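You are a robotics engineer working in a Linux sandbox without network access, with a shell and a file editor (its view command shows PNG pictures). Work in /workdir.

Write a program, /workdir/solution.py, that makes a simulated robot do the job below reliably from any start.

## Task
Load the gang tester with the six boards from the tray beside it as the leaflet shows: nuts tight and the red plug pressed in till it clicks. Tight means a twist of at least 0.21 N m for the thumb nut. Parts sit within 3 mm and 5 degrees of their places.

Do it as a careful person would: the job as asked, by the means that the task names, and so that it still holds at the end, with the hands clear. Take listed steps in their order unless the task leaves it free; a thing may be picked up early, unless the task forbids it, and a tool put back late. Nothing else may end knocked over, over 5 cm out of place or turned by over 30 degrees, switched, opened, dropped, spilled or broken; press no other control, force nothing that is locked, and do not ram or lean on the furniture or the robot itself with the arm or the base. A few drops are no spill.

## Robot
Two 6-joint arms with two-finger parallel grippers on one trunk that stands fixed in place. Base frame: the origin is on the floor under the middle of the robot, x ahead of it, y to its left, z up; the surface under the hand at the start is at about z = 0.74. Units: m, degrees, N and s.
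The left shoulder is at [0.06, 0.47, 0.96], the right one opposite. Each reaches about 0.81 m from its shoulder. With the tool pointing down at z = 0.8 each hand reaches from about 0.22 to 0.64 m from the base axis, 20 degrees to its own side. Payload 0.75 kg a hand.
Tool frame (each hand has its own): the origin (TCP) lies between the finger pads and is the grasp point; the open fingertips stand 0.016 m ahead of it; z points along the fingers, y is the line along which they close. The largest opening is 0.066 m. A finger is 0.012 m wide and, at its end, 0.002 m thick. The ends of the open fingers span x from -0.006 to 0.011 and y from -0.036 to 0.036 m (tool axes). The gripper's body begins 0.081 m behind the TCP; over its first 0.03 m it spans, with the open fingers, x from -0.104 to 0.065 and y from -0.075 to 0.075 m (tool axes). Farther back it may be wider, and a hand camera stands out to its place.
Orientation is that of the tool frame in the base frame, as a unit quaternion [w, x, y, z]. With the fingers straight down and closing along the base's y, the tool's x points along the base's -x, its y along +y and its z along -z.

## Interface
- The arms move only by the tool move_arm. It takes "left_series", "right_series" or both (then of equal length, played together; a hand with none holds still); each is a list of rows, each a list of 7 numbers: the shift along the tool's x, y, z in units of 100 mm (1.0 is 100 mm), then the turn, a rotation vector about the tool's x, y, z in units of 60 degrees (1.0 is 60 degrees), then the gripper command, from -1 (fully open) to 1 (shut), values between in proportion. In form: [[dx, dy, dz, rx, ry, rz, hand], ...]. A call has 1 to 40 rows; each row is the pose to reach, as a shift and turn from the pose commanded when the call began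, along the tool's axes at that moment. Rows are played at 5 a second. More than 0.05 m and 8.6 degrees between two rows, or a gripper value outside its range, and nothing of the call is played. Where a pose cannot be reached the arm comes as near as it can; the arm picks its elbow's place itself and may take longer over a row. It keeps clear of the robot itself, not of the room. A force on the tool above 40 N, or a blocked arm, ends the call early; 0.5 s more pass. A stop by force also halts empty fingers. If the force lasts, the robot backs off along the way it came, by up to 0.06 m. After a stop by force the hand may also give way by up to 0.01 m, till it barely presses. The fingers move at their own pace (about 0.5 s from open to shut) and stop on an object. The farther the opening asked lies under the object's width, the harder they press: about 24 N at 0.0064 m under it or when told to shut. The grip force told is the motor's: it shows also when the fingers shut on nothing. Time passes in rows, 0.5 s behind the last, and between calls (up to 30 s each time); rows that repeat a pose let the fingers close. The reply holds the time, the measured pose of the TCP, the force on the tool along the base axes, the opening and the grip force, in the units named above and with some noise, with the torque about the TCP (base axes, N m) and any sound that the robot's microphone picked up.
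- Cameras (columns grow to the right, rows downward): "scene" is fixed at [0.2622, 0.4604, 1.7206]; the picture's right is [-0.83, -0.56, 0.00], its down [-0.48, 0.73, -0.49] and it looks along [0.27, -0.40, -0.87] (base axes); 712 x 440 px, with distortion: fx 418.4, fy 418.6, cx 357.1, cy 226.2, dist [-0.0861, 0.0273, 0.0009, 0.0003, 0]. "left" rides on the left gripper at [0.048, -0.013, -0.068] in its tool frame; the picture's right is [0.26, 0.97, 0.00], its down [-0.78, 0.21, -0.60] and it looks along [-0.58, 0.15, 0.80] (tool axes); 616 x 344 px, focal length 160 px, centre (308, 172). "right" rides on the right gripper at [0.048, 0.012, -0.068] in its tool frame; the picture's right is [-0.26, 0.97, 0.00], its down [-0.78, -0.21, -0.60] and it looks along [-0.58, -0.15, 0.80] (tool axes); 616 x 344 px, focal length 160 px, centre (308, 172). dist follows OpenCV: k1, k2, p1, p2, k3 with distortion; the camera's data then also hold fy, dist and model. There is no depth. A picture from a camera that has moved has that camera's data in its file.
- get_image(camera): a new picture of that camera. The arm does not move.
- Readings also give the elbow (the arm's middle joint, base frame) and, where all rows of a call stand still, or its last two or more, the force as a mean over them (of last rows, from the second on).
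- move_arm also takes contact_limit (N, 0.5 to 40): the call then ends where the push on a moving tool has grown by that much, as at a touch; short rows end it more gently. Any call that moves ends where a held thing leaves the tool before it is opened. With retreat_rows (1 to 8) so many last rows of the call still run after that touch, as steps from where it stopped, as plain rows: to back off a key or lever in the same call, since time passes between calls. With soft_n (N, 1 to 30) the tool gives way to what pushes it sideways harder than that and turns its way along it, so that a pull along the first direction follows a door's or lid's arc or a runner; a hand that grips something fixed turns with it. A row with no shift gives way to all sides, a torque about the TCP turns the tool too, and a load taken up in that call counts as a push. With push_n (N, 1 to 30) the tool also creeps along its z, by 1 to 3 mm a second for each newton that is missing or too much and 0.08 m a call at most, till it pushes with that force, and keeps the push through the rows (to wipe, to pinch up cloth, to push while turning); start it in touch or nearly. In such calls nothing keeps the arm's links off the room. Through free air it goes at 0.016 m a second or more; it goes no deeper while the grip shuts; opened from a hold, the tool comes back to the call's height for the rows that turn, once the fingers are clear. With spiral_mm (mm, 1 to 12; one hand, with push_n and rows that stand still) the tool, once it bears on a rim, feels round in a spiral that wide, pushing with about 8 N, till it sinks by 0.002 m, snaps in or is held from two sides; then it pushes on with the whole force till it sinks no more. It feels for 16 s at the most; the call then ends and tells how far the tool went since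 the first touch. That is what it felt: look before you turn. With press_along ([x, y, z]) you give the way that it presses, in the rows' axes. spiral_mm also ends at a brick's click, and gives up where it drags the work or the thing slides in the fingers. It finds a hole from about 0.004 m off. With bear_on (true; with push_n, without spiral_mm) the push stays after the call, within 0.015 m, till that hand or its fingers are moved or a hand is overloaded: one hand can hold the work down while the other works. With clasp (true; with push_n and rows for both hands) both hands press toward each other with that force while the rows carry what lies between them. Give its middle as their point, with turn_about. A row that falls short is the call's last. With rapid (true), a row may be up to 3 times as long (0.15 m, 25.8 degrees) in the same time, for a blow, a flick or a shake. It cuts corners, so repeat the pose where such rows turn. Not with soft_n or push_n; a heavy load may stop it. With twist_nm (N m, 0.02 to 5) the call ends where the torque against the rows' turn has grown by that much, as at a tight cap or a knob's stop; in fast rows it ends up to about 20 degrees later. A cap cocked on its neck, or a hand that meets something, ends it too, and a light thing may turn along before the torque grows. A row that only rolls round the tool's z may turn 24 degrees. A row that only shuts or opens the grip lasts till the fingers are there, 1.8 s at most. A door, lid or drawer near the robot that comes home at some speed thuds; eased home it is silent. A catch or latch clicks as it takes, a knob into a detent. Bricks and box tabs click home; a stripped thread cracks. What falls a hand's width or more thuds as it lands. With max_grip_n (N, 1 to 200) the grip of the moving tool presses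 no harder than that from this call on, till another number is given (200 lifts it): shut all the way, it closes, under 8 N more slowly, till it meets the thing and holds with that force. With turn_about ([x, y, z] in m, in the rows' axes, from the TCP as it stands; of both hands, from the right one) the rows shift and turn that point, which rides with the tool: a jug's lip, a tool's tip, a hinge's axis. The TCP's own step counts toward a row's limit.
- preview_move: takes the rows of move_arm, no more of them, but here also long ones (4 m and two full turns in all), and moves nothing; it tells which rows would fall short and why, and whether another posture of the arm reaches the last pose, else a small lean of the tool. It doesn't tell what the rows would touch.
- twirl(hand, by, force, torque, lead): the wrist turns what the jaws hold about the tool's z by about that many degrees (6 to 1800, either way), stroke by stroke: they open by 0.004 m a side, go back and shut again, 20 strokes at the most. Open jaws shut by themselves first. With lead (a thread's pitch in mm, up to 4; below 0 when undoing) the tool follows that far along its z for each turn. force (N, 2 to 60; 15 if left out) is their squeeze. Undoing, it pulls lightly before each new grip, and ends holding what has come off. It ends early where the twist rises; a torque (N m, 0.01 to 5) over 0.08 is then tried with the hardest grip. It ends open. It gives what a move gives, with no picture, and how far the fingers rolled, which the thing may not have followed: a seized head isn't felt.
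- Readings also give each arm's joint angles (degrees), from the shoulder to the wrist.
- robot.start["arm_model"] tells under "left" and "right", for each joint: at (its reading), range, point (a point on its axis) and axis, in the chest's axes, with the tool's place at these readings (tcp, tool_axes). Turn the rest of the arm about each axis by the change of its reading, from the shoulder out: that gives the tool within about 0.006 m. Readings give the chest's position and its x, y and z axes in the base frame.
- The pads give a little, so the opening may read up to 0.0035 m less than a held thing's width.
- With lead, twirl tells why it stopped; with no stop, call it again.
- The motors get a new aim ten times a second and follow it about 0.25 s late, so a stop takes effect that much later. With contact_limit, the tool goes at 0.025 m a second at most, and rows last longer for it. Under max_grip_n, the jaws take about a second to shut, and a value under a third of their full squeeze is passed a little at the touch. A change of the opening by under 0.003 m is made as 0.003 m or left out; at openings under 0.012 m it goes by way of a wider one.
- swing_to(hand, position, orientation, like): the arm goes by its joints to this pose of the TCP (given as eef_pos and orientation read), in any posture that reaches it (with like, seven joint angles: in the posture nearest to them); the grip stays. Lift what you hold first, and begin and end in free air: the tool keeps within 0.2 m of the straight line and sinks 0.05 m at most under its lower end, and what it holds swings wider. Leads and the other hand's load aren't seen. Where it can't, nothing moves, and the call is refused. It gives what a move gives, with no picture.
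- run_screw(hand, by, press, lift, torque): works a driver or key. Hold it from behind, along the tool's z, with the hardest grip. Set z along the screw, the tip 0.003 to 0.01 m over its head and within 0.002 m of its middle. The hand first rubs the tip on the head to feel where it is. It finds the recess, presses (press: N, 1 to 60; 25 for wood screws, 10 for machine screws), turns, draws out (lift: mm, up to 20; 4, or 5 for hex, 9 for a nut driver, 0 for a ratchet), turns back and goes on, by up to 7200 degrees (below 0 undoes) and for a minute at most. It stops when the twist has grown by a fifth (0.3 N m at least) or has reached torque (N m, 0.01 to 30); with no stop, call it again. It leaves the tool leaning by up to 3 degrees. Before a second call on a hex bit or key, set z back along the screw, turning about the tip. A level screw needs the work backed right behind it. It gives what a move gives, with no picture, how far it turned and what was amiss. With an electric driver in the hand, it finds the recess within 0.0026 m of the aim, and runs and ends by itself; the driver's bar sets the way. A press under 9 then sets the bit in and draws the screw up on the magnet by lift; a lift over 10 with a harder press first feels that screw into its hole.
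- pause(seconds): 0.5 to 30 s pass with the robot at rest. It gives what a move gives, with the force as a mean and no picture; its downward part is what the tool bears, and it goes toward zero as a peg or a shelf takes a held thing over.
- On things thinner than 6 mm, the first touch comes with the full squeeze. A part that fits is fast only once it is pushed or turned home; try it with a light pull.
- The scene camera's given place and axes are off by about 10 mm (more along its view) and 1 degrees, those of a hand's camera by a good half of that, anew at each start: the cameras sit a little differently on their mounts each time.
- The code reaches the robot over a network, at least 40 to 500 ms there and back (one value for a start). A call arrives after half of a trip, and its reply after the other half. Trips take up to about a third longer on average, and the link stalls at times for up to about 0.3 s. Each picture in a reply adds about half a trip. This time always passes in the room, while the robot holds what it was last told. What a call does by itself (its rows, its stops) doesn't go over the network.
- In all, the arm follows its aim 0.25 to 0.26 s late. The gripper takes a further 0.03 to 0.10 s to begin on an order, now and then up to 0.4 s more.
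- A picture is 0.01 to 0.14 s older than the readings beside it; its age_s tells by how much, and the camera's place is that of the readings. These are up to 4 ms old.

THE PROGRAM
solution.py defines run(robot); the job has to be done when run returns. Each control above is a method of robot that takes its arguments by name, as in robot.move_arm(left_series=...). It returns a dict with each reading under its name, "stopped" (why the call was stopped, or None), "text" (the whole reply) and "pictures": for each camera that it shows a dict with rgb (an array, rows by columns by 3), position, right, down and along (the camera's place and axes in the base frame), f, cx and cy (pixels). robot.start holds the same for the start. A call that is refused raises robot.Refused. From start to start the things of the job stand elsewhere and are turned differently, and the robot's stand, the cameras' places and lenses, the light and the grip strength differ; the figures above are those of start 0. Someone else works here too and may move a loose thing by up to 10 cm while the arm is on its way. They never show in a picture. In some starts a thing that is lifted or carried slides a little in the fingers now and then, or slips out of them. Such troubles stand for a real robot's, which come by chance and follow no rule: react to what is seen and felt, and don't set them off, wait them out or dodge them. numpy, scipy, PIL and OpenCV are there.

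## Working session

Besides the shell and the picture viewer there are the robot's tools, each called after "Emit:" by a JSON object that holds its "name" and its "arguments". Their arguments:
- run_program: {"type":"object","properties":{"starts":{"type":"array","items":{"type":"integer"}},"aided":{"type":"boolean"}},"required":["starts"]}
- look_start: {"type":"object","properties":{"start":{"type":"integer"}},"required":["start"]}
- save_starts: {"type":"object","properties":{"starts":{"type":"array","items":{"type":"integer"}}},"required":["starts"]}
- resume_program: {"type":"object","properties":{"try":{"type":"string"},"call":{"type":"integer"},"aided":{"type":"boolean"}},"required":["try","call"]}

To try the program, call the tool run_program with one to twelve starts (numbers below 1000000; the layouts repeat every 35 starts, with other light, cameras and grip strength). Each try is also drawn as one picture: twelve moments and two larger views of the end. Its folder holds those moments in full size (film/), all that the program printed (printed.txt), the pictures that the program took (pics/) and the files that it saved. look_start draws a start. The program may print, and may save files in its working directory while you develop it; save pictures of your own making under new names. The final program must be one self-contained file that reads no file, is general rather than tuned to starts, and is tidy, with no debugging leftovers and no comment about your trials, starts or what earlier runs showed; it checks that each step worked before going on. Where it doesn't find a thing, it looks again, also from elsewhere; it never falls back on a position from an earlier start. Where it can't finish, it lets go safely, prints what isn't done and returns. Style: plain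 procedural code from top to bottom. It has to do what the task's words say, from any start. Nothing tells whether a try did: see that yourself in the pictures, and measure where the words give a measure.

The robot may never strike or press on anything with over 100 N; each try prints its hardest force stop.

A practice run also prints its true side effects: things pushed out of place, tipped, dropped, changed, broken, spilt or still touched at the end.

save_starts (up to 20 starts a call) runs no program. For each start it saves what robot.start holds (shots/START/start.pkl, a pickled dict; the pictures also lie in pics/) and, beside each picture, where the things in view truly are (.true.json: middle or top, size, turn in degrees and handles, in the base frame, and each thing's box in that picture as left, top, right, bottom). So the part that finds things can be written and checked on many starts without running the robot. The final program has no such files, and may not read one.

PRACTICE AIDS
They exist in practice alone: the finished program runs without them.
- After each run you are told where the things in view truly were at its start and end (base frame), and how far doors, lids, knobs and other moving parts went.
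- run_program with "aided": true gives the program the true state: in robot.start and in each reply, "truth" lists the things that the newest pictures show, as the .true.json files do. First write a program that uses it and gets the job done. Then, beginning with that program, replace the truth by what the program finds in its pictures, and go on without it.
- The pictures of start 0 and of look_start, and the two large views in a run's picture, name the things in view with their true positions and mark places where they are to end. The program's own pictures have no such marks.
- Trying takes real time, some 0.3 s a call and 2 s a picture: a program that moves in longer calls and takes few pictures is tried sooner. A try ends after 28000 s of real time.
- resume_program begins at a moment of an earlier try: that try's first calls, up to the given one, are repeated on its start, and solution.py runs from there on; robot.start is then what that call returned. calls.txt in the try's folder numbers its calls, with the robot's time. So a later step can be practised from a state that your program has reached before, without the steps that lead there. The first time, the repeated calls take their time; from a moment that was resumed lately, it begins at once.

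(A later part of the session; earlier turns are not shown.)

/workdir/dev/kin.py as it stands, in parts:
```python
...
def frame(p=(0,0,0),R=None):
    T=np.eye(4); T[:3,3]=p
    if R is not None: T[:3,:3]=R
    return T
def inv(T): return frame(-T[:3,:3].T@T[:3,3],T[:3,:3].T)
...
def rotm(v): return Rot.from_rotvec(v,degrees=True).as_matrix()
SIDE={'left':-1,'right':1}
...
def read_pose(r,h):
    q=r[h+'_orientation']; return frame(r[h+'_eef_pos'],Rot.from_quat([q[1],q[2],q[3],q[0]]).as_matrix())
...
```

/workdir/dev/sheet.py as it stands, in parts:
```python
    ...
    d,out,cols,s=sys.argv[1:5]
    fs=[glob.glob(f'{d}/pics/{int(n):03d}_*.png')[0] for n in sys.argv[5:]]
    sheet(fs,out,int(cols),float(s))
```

View /workdir/v/a.png

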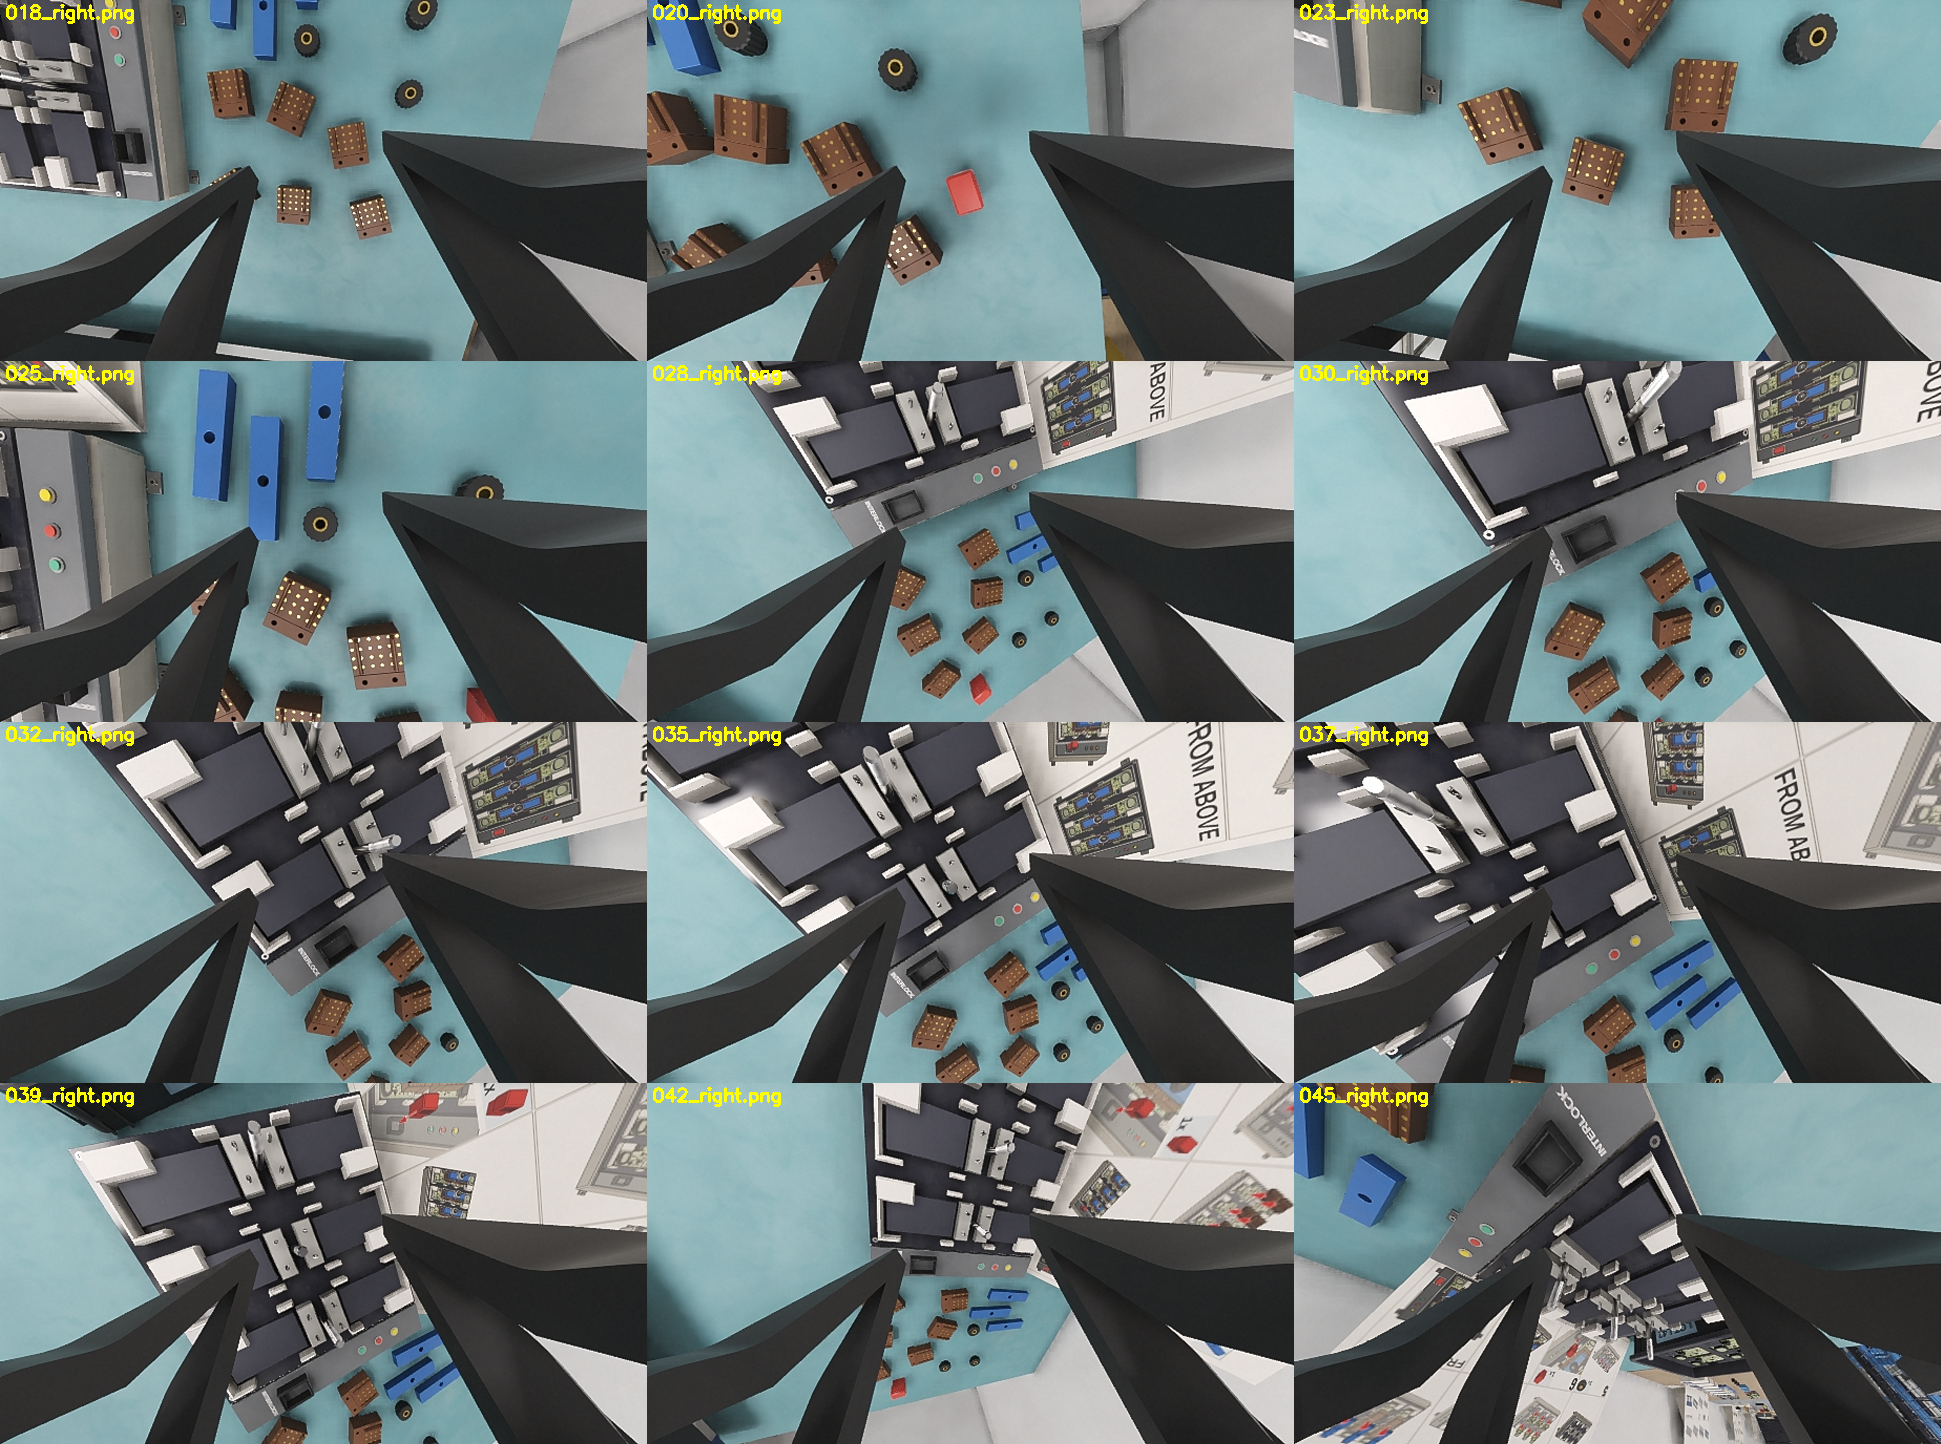

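```bash
cd /workdir; cat > dev/zoom.py <<'EOF'
import cv2,glob,numpy as np
def load(d,n): return cv2.imread(glob.glob(f'{d}/pics/{int(n):03d}_*.png')[0])
def zoom(im,x0,y0,x1,y1,s,gamma=0.7,ticks=20):
    c=cv2.resize(im[y0:y1,x0:x1],None,fx=s,fy=s,interpolation=cv2.INTER_CUBIC)
    c=(255*(c/255.)**gamma).astype(np.uint8)
    if ticks:
        for x in range(-(-x0//ticks)*ticks,x1,ticks):
            u=int((x-x0+.5)*s); cv2.line(c,(u,0),(u,6),(0,0,255)); cv2.putText(c,str(x),(u-12,18),0,0.4,(0,0,255))
        for y in range(-(-y0//ticks)*ticks,y1,ticks):
            u=int((y-y0+.5)*s); cv2.line(c,(0,u),(6,u),(0,0,255)); cv2.putText(c,str(y),(8,u+4),0,0.4,(0,0,255))
    return c
def grid(ims,cols,out):
    H=max(i.shape[0] for i in ims); W=max(i.shape[1] for i in ims)
    ims=[cv2.copyMakeBorder(i,0,H-i.shape[0],0,W-i.shape[1],cv2.BORDER_CONSTANT) for i in ims]
    while len(ims)%cols: ims.append(np.zeros_like(ims[0]))
    cv2.imwrite(out,np.vstack([np.hstack(ims[i:i+cols]) for i in range(0,len(ims),cols)]))
EOF
python3 - <<'EOF'
import sys; sys.path.insert(0,'dev')
from zoom import *
d='runs/005_start1'
grid([zoom(load(d,n)[::-1,::-1].copy(),*b) for n,b in [(47,(160,120,480,330,3)),(50,(160,100,480,310,3)),(52,(160,100,480,310,3)),(57,(200,60,520,270,3)),(91,(160,100,480,310,3)),(94,(160,60,480,270,3))]],2,'v/a.png')
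EOF
```

```text
(no output)
```

View /workdir/v/a.png

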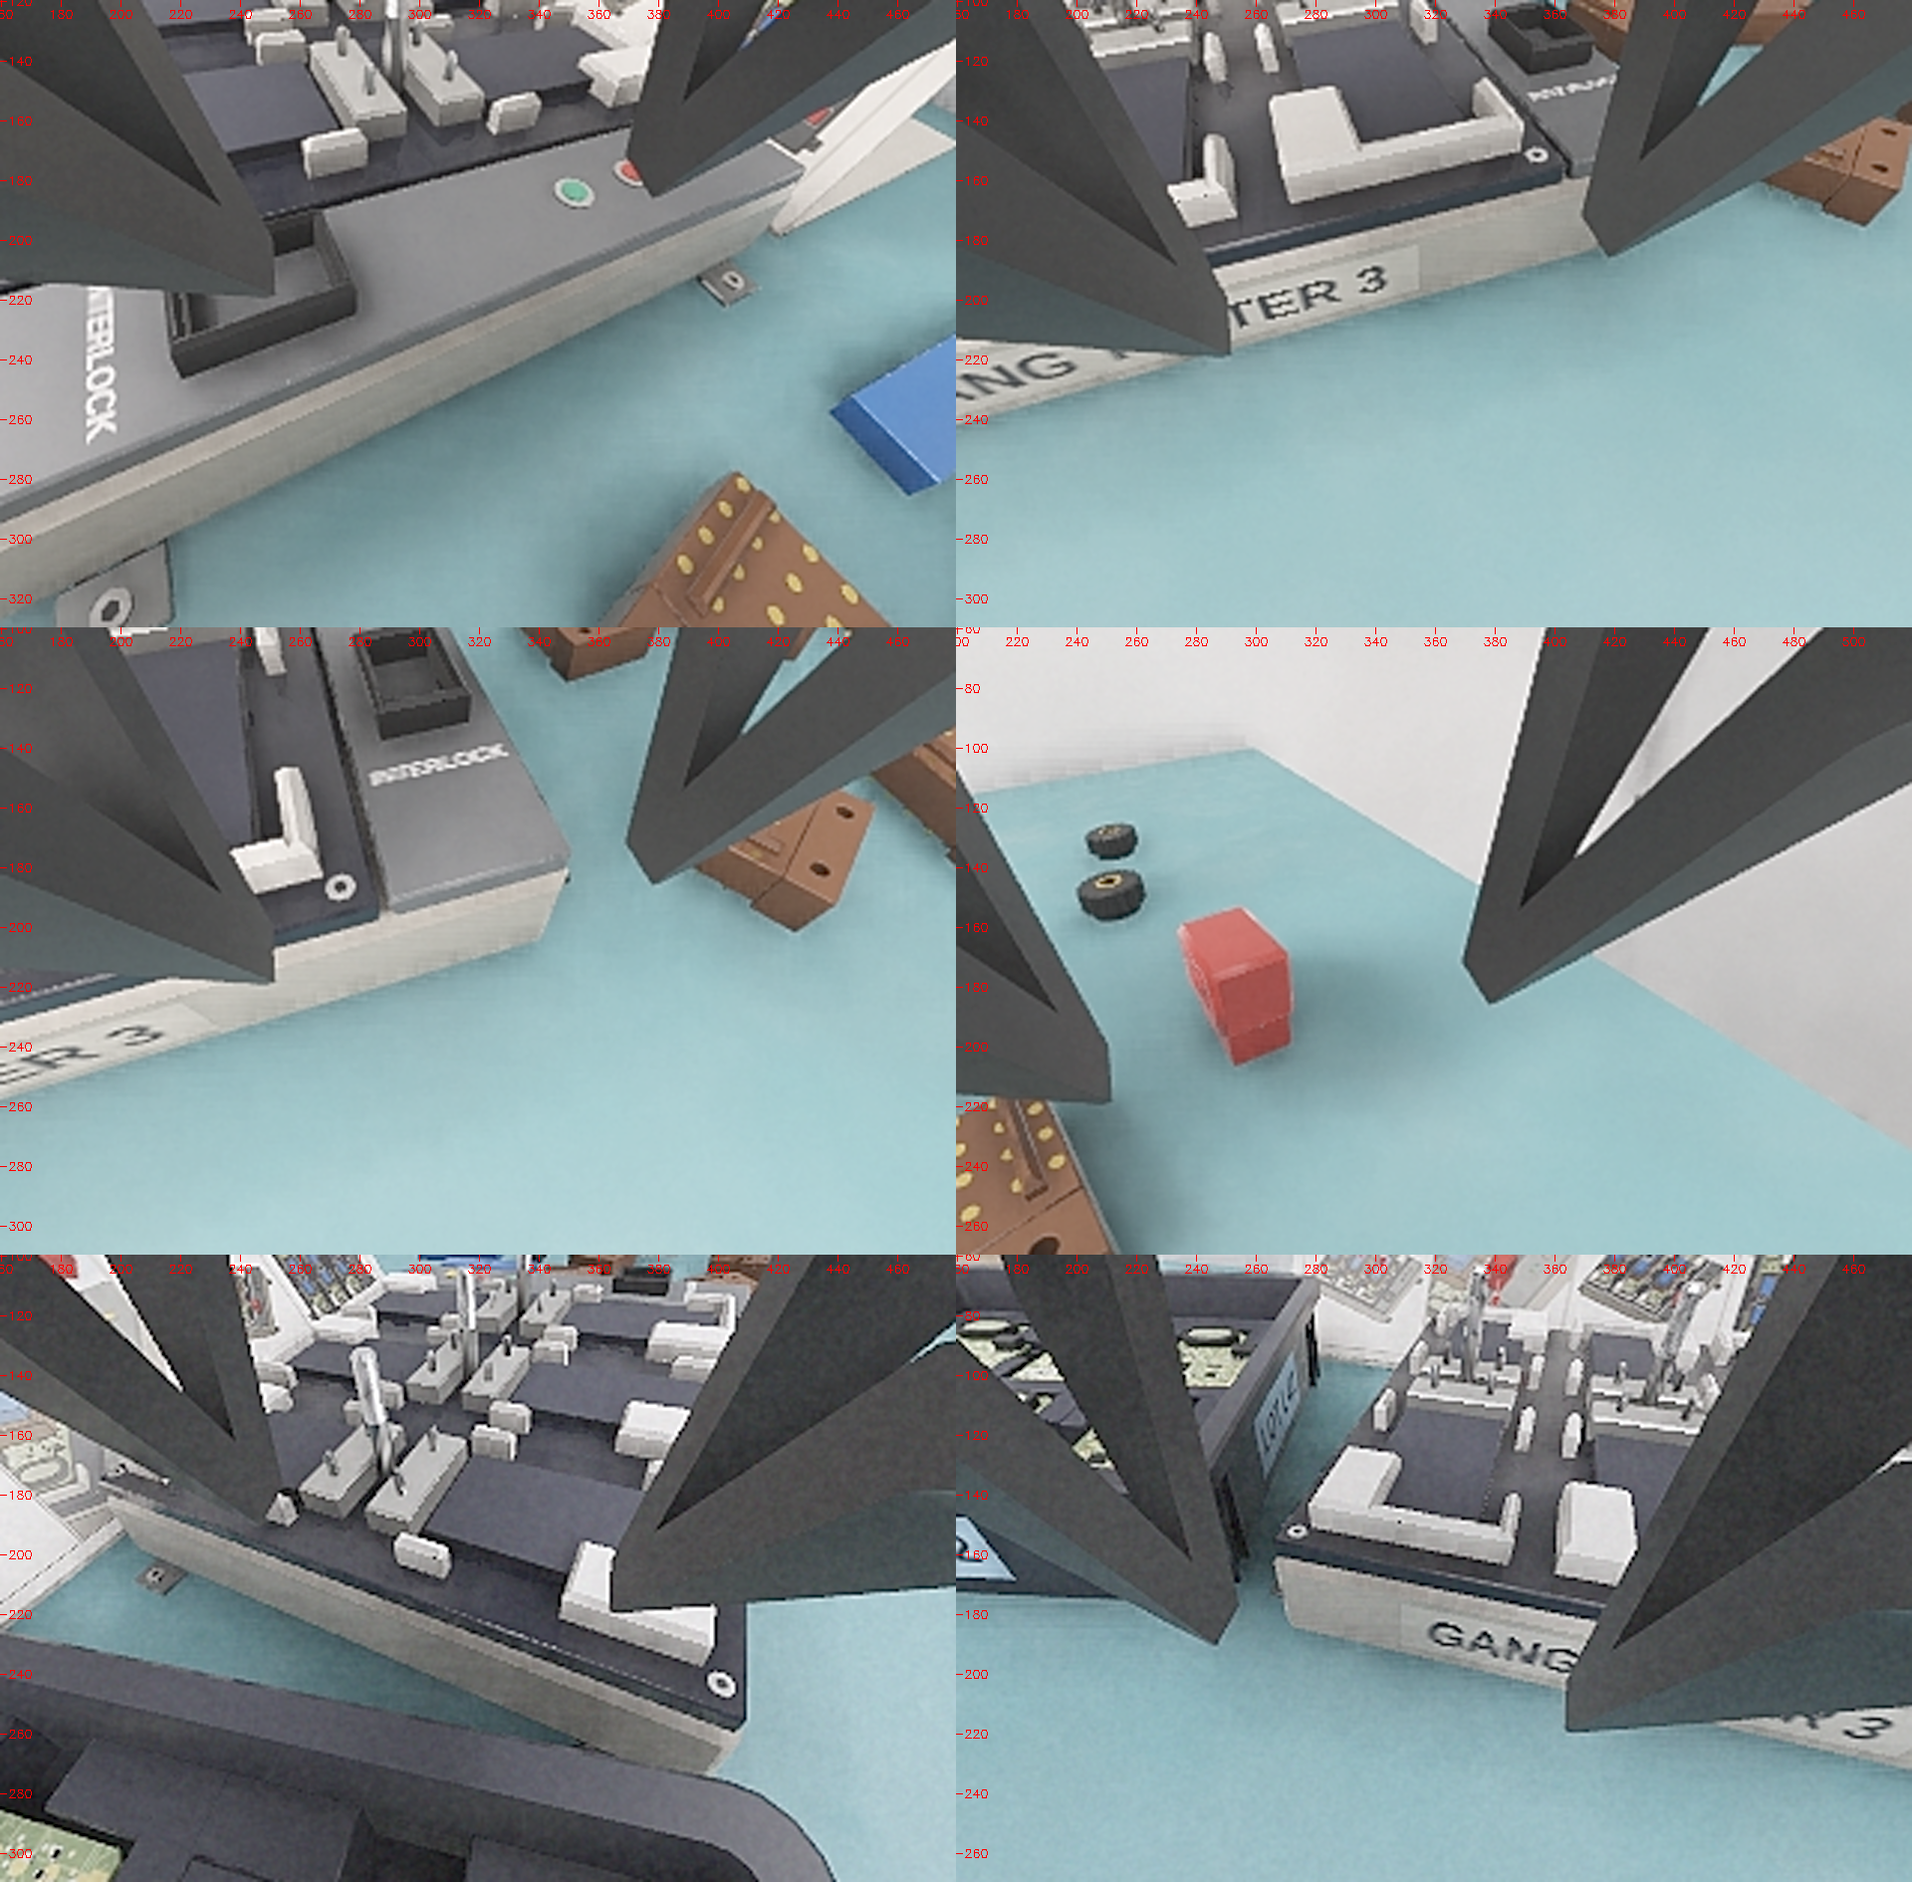

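```bash
cd /workdir; cat > dev/ba.py <<'EOF'
import sys,pickle,cv2,numpy as np,itertools
sys.path.insert(0,'dev')
from kin import *
from scipy.optimize import least_squares
from scipy.sparse import lil_matrix
V=[]
L=pickle.load(open('runs/004_start1/log.pkl','rb')); last=None
for r in L:
    if 't' in r: last=r
    for c,p in r['pictures'].items():
        if c!='scene': V.append(dict(h=c,p=p,r=last,run=4))
for l in pickle.load(open('runs/005_start1/log.pkl','rb')):
    if l['kind']=='pic' and l['h']!='scene': V.append(dict(h=l['h'],p=l['r']['pictures'][l['h']],r=l['last'],run=5))
import glob,os
names=[f for d in('004','005') for f in sorted(glob.glob(f'runs/{d}_start1/pics/*.png')) if 'scene' not in f and '000_' not in f]
for v,n in zip(V,names):
    p=v['p']; R=np.array([p['right'],p['down'],p['along']]).T; v['C']=frame(p['position'],Rot.from_matrix(R).as_matrix()); v['name']=n[5:8]+'/'+os.path.basename(n)[:-4]
V=[v for v in V if v['r'][v['h']+'_finger_gap']>0.06]
pickle.dump(V,open('dev/V1.pkl','wb'))
for h in SIDE:
    S=np.array([v['p']['rgb'] for v in V if v['h']==h]).max(3)
    m=np.percentile(S,90,axis=0)<95
    cv2.imwrite(f'v/mask_{h}.png',m.astype(np.uint8)*255)
    print(h,np.round(np.mean([inv(read_pose(v['r'],h))@v['C'] for v in V if v['h']==h],0),4))
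EOF
python3 dev/ba.py; python3 - <<'EOF'
import sys; sys.path.insert(0,'dev')
from zoom import *
d='runs/005_start1'
grid([zoom(load(d,39),40,0,420,344,4,0.6)],1,'v/a.png')
EOF
```

```text
left [[ 2.565e-01 -7.753e-01 -5.771e-01  4.740e-02]
 [ 9.665e-01  2.055e-01  1.535e-01 -1.250e-02]
 [-4.000e-04 -5.972e-01  8.021e-01 -6.750e-02]
 [ 0.000e+00  0.000e+00  0.000e+00  1.000e+00]]
right [[-0.2551 -0.7757 -0.5773  0.048 ]
 [ 0.9669 -0.2053 -0.1515  0.0127]
 [-0.001  -0.5968  0.8024 -0.0674]
 [ 0.      0.      0.      1.    ]]
```

View /workdir/v/a.png

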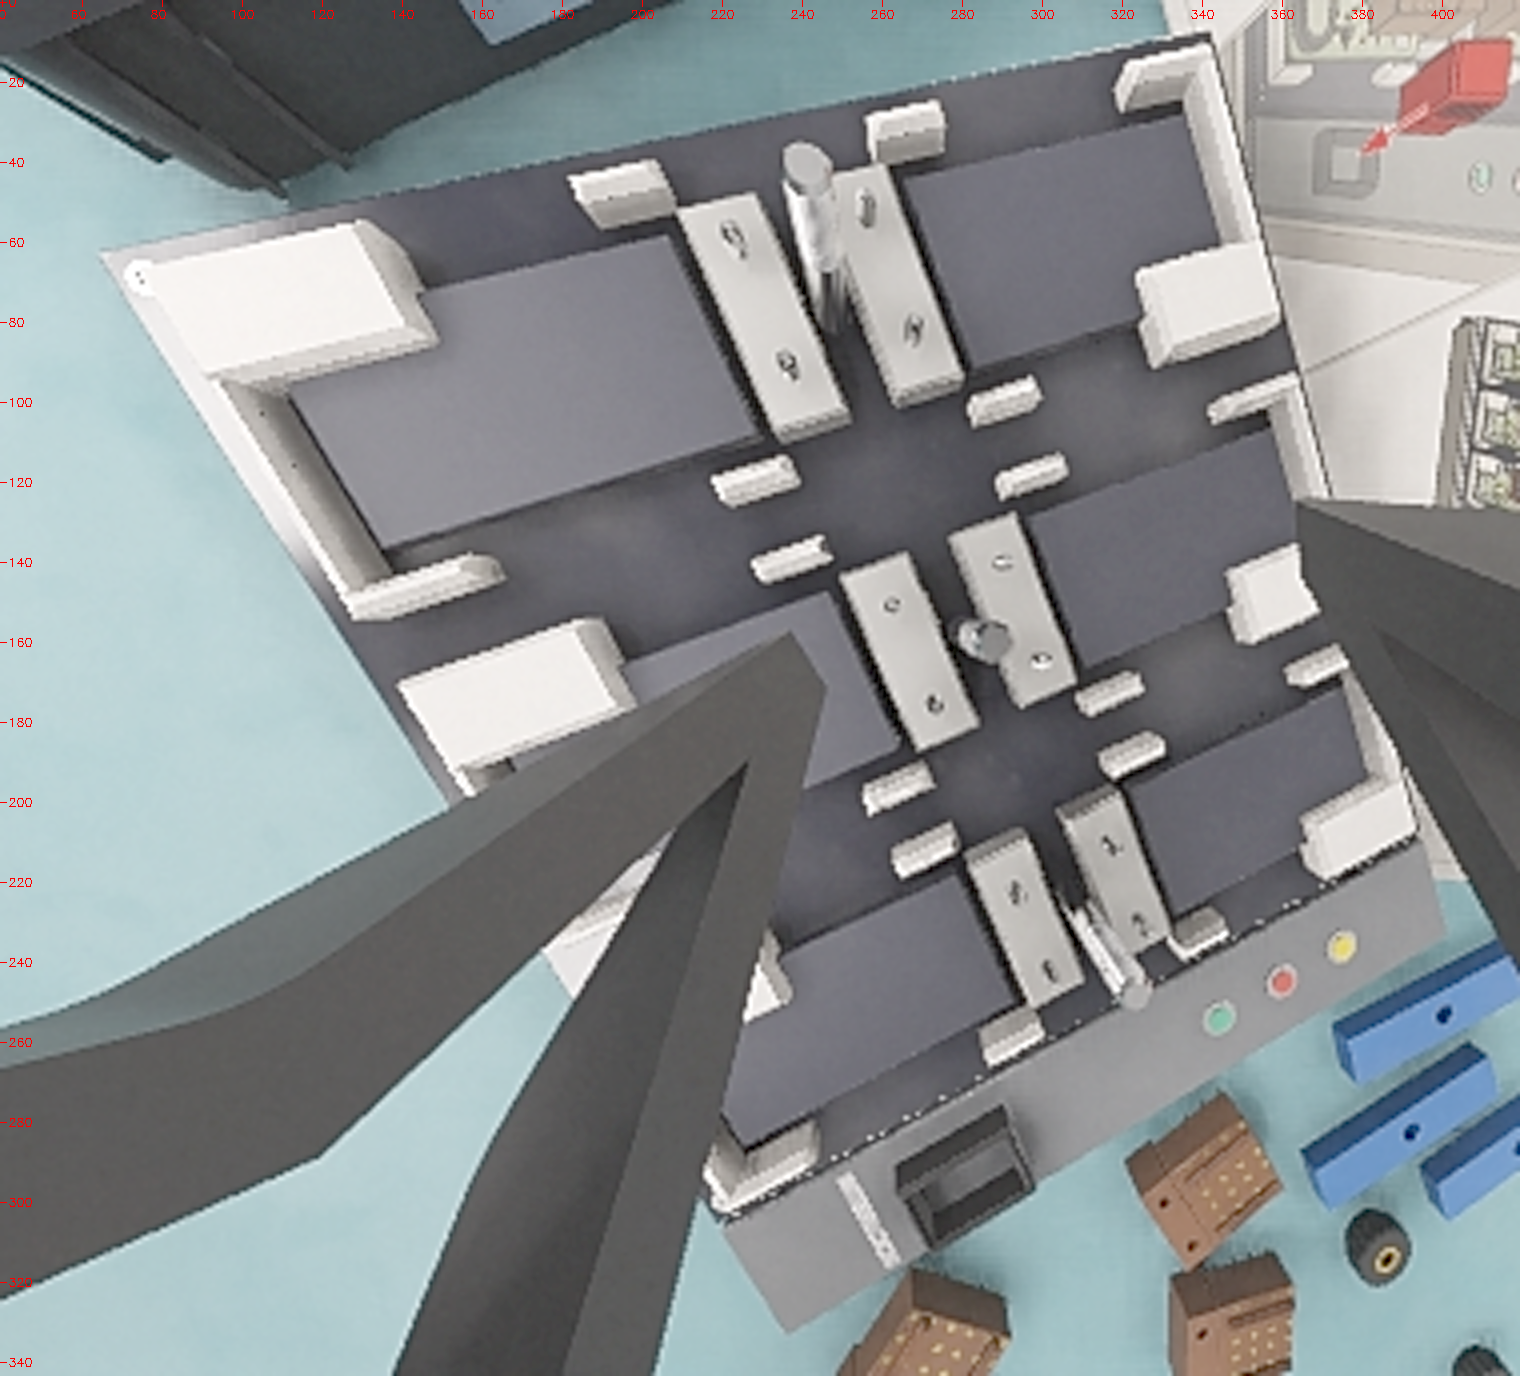

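```bash
cd /workdir; python3 - <<'EOF'
import sys; sys.path.insert(0,'dev')
from zoom import *
d='runs/005_start1'
grid([zoom(load(d,n),0,60,616,344,1.5,0.55,40) for n in (5,62,10,66,14,71)],2,'v/a.png')
grid([zoom(load(d,n),220,100,400,220,5,0.55,10) for n in (20,62)],2,'v/b.png')
a=cv2.imread('v/a.png');b=cv2.imread('v/b.png'); grid([a,b],1,'v/c.png'); c=cv2.imread('v/c.png'); cv2.imwrite('v/c.png',c[:a.shape[0]+b.shape[0]])
EOF
```

```text
(no output)
```

View /workdir/v/c.png

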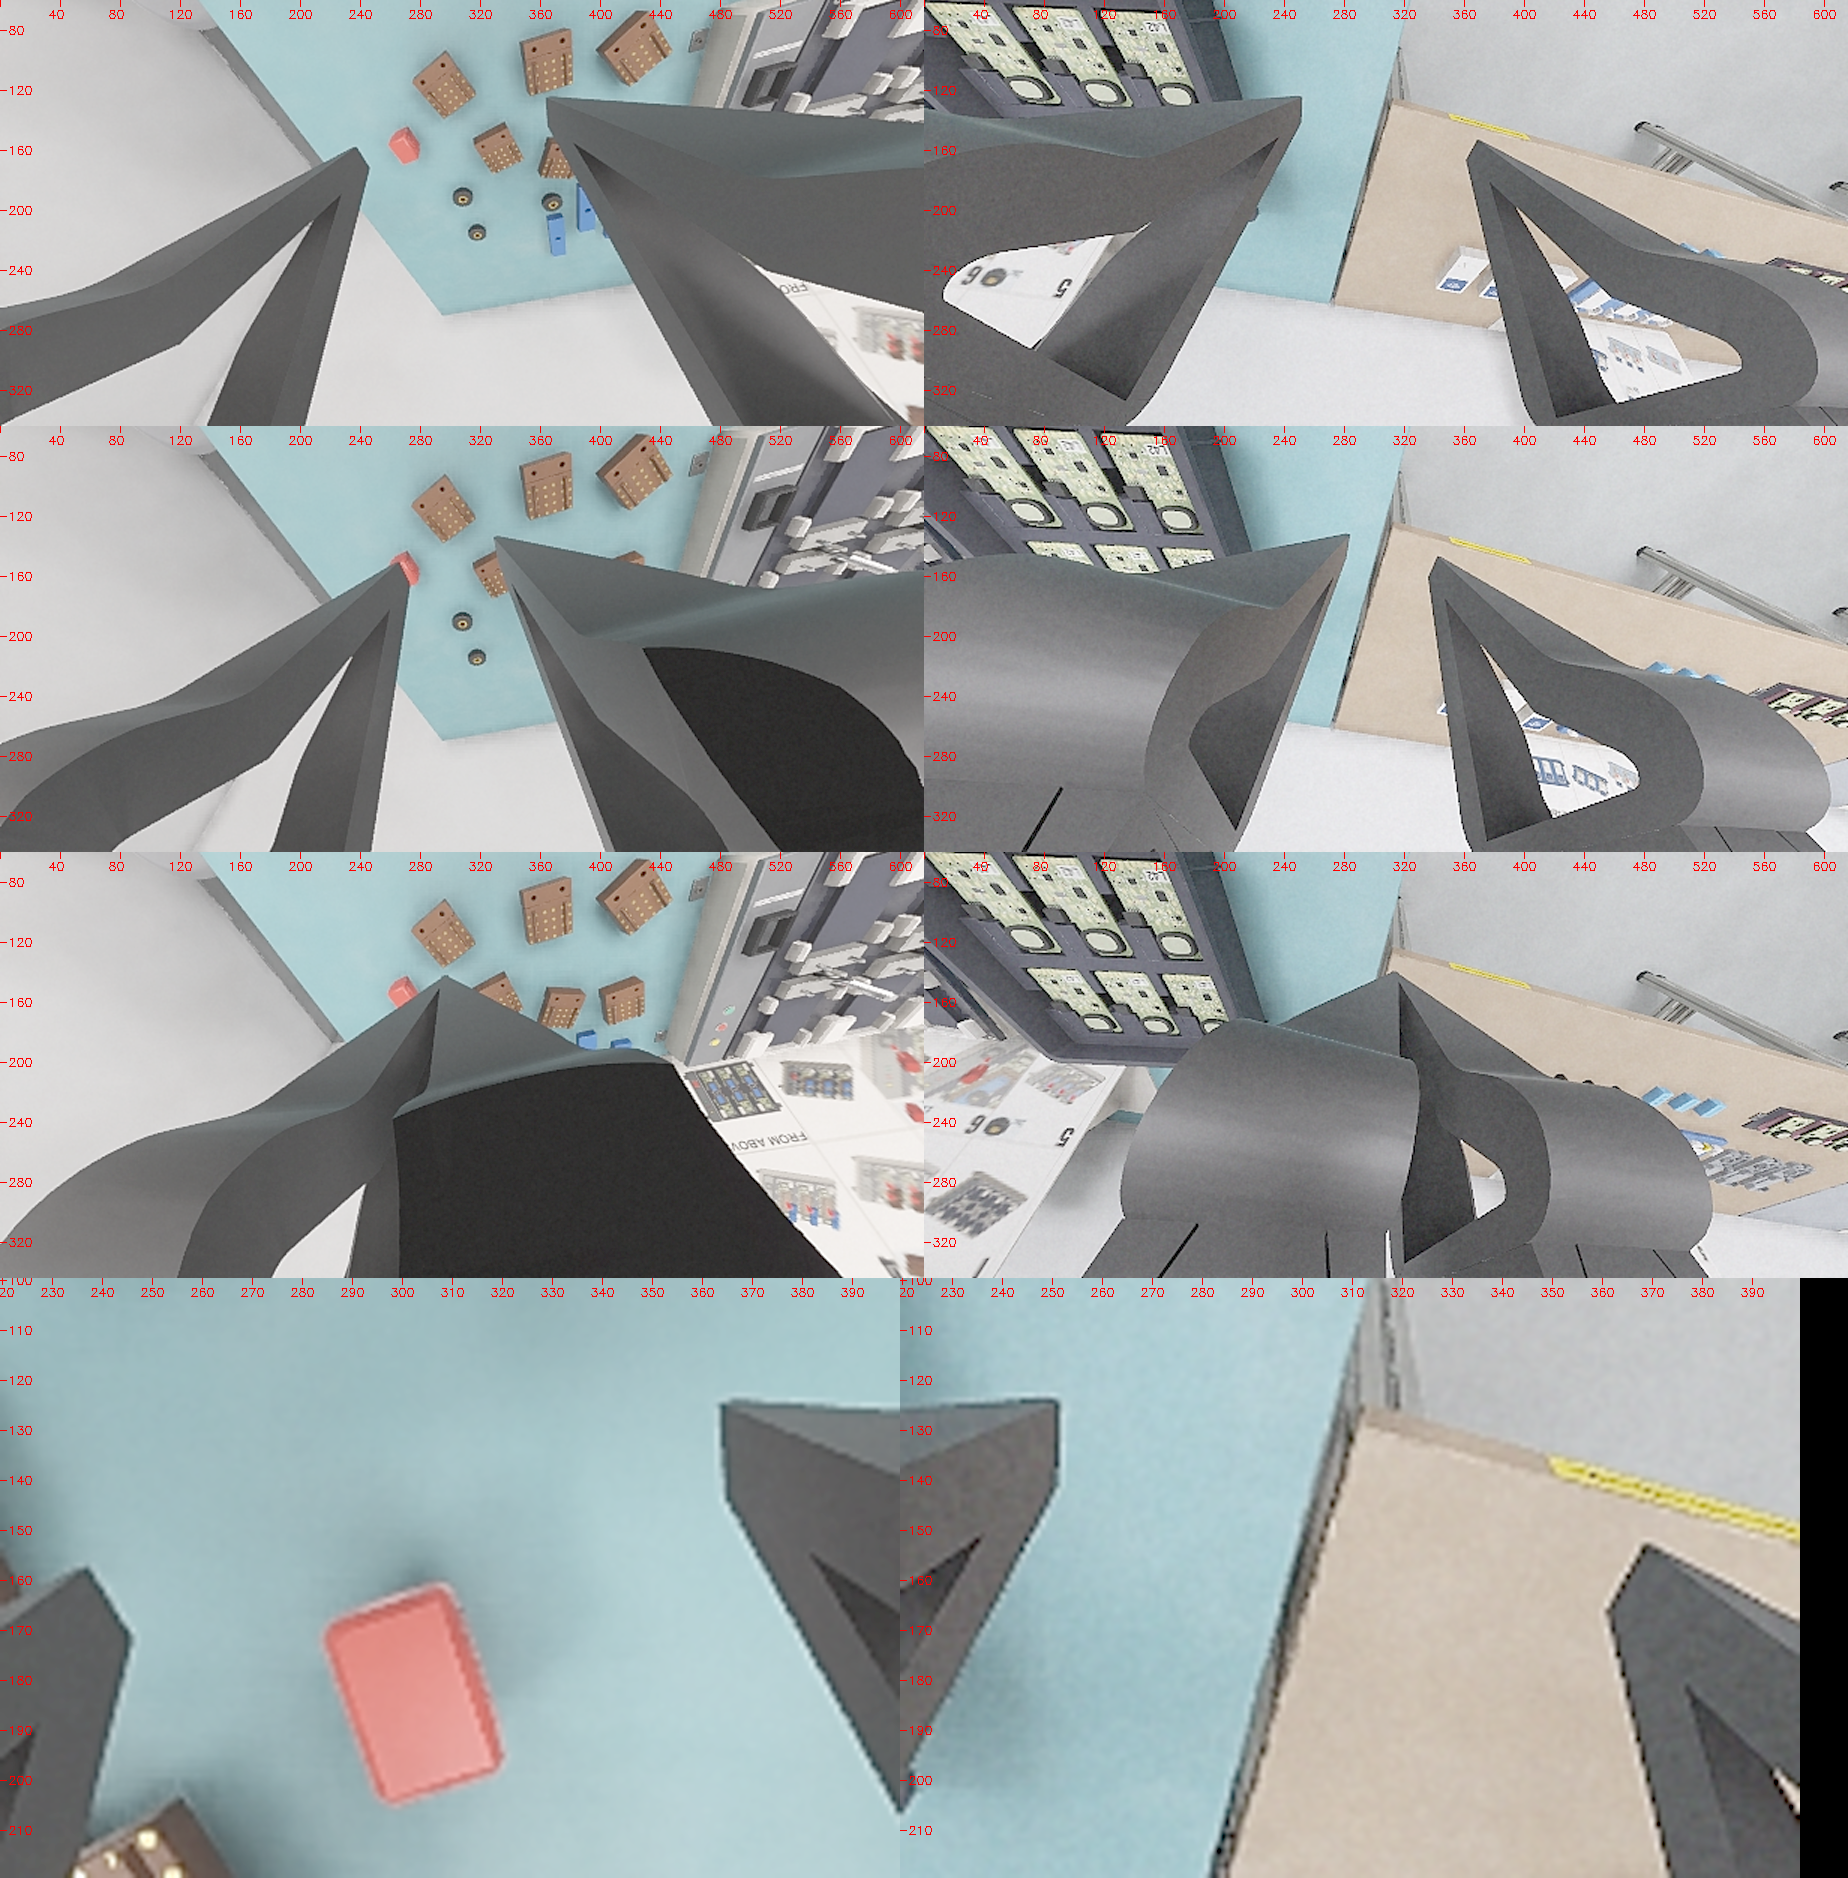

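```bash
cd /workdir; cat > dev/fing.py <<'EOF'
import sys,pickle,cv2; sys.path.insert(0,'dev')
from kin import *
from zoom import *
from scipy.optimize import least_squares
V=pickle.load(open('dev/V1.pkl','rb'))
obs={'right':[(237.3,157.3),(246.3,171.6),(364.0,124.5),(364.8,143.5)],'left':[(251,124),(251.3,141.3),(369,152.6),(360.7,166.3)]}
out=[]
def proj(C,X):
    Y=(X-C[:3,3])@C[:3,:3]; return 159.5*Y[...,:2]/Y[...,2:]+[307.5,171.5]
for h in SIDE:
    C=np.mean([inv(read_pose(v['r'],h))@v['C'] for v in V if v['h']==h],0)
    def f(x):
        P=np.array([[x[3],-.033,.016],[-x[3],-.033,.016],[x[3],.033,.016],[-x[3],.033,.016]])
        return (proj(frame(C[:3,3]+x[:3],C[:3,:3]),P)-obs[h]).ravel()
    s=least_squares(f,[0,0,0,.006]); print(h,s.x.round(4),s.fun.round(1))
    C=frame(C[:3,3]+s.x[:3],C[:3,:3])
    im=load('runs/005_start1',5 if h=='right' else 62)
    zs=np.arange(-.09,.025,.00025); xs=np.arange(-.03,.06,.00025)
    Z,X=np.meshgrid(zs,xs,indexing='ij')
    for y in(-.033,.033):
        uv=proj(C,np.dstack([X,X*0+y,Z])).astype(np.float32)
        o=cv2.remap(im,uv[...,0],uv[...,1],cv2.INTER_LINEAR); o=(255*(o/255.)**.5).astype(np.uint8)
        for x in np.arange(-.02,.06,.01):
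            u=int((x+.03)/.00025); cv2.line(o,(u,0),(u,500),(0,0,255) if abs(x)<1e-6 else (0,200,255),1); cv2.putText(o,'%d'%round(x*1e3),(u,12),0,.4,(255,0,0))
        for z in np.arange(-.08,.025,.01):
            u=int((z+.09)/.00025); cv2.line(o,(0,u),(500,u),(0,0,255) if abs(z)<1e-6 else (0,200,255),1); cv2.putText(o,'%d'%round(z*1e3),(0,u),0,.4,(255,0,0))
        out.append(o)
grid(out,4,'v/a.png')
EOF
python3 dev/fing.py
```

```text
left [-0.0069 -0.0004  0.0034  0.005 ] [ 0.7 -0.2 -0.6 -0.1 -0.3  0.1  0.2  0.2]
right [-0.0099  0.0016  0.0107  0.005 ] [-0.2 -1.  -0.2 -0.6  0.1  0.8  0.3  0.6]
```

View /workdir/v/a.png

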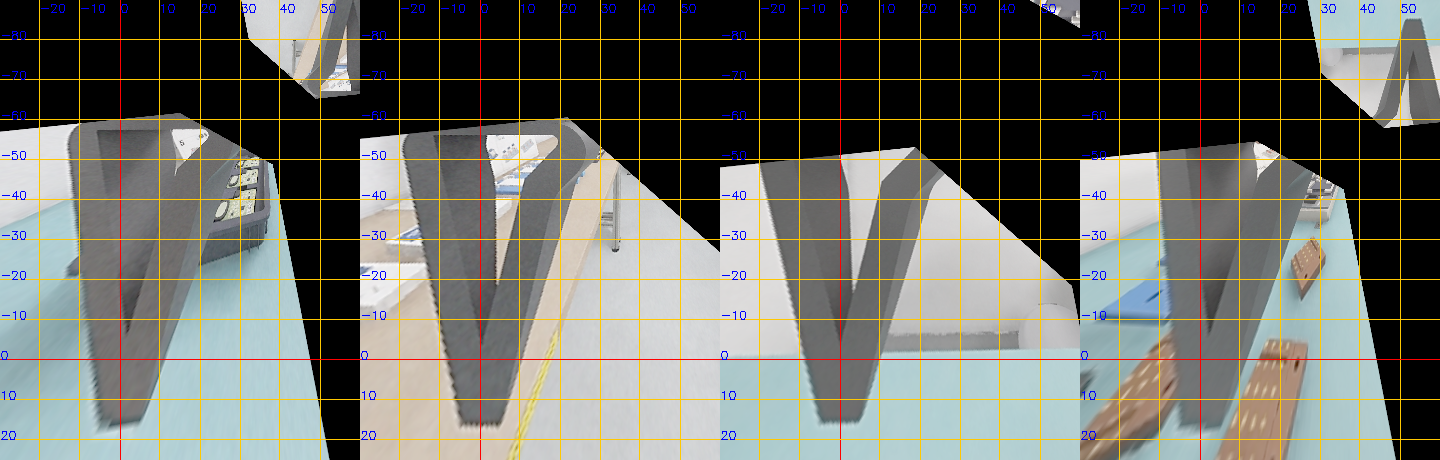

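```bash
cd /workdir; cat > dev/pnp.py <<'EOF'
import sys,pickle,cv2; sys.path.insert(0,'dev')
from kin import *
from zoom import *
from scipy.optimize import least_squares
V=pickle.load(open('dev/V1.pkl','rb')); v=[v for v in V if v['name']=='005/039_right'][0]
def proj(C,X):
    Y=(X-C[:3,3])@C[:3,:3]; return 159.5*Y[...,:2]/Y[...,2:]+[307.5,171.5]
o=np.array([(678,207),(755,193),(846,408),(778,428),(835,172),(886,165),(960,372),(893,390),(840,573),(907,553),(979,724),(920,750),(950,538),(1015,515),(1077,680),(1023,707),(970,865),(1027,838),(1084,983),(1032,1008),(1060,818),(1118,793),(1168,933),(1120,957)])/4+[39.5,-.5]
def pts(a,b,w): return np.array([(x,y+yy,0.045) for yy in(.086,0,-.086) for x,y in[(-b,w),(-a,w),(-a,-w),(-b,-w),(a,w),(b,w),(b,-w),(a,-w)]])
C0=inv(frame([.56,-.023,.74]))@v['C']
s=least_squares(lambda x:(proj(C0@frame(x[:3],rotm(x[3:6])),pts(*x[6:]))-o).ravel(),[0]*6+[.007,.023,.026]); print(s.x.round(4),s.fun.std())
C=C0@frame(s.x[:3],rotm(s.x[3:6])); pickle.dump(C,open('dev/C39.pkl','wb'))
im=load('runs/005_start1',39); r=.00025
X,Y=np.meshgrid(np.arange(.135,-.135,-r),np.arange(.14,-.19,-r),indexing='ij')
uv=proj(C,np.dstack([X,Y,X*0+.043])).astype(np.float32); o=cv2.remap(im,uv[...,0],uv[...,1],cv2.INTER_CUBIC); o=(255*(o/255.)**.6).astype(np.uint8)
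for x in np.arange(-.12,.13,.02):
    u=int((.135-x)/r); cv2.line(o,(0,u),(2000,u),(0,120,255),1); cv2.putText(o,'%d'%round(x*1e3),(0,u),0,.4,(255,0,0))
for y in np.arange(-.174,.13,.02):
    u=int((.14-y)/r); cv2.line(o,(u,0),(u,2000),(0,120,255),1); cv2.putText(o,'%d'%round(y*1e3-86),(u,12),0,.4,(255,0,0))
cv2.imwrite('v/a.png',o)
EOF
python3 dev/pnp.py
```

```text
[ 9.0000e-04 -4.4000e-03  9.1000e-03  2.3297e+00 -3.8800e-01  1.4972e+00
  6.9000e-03  2.3800e-02  2.4600e-02] 0.905247926847367
```

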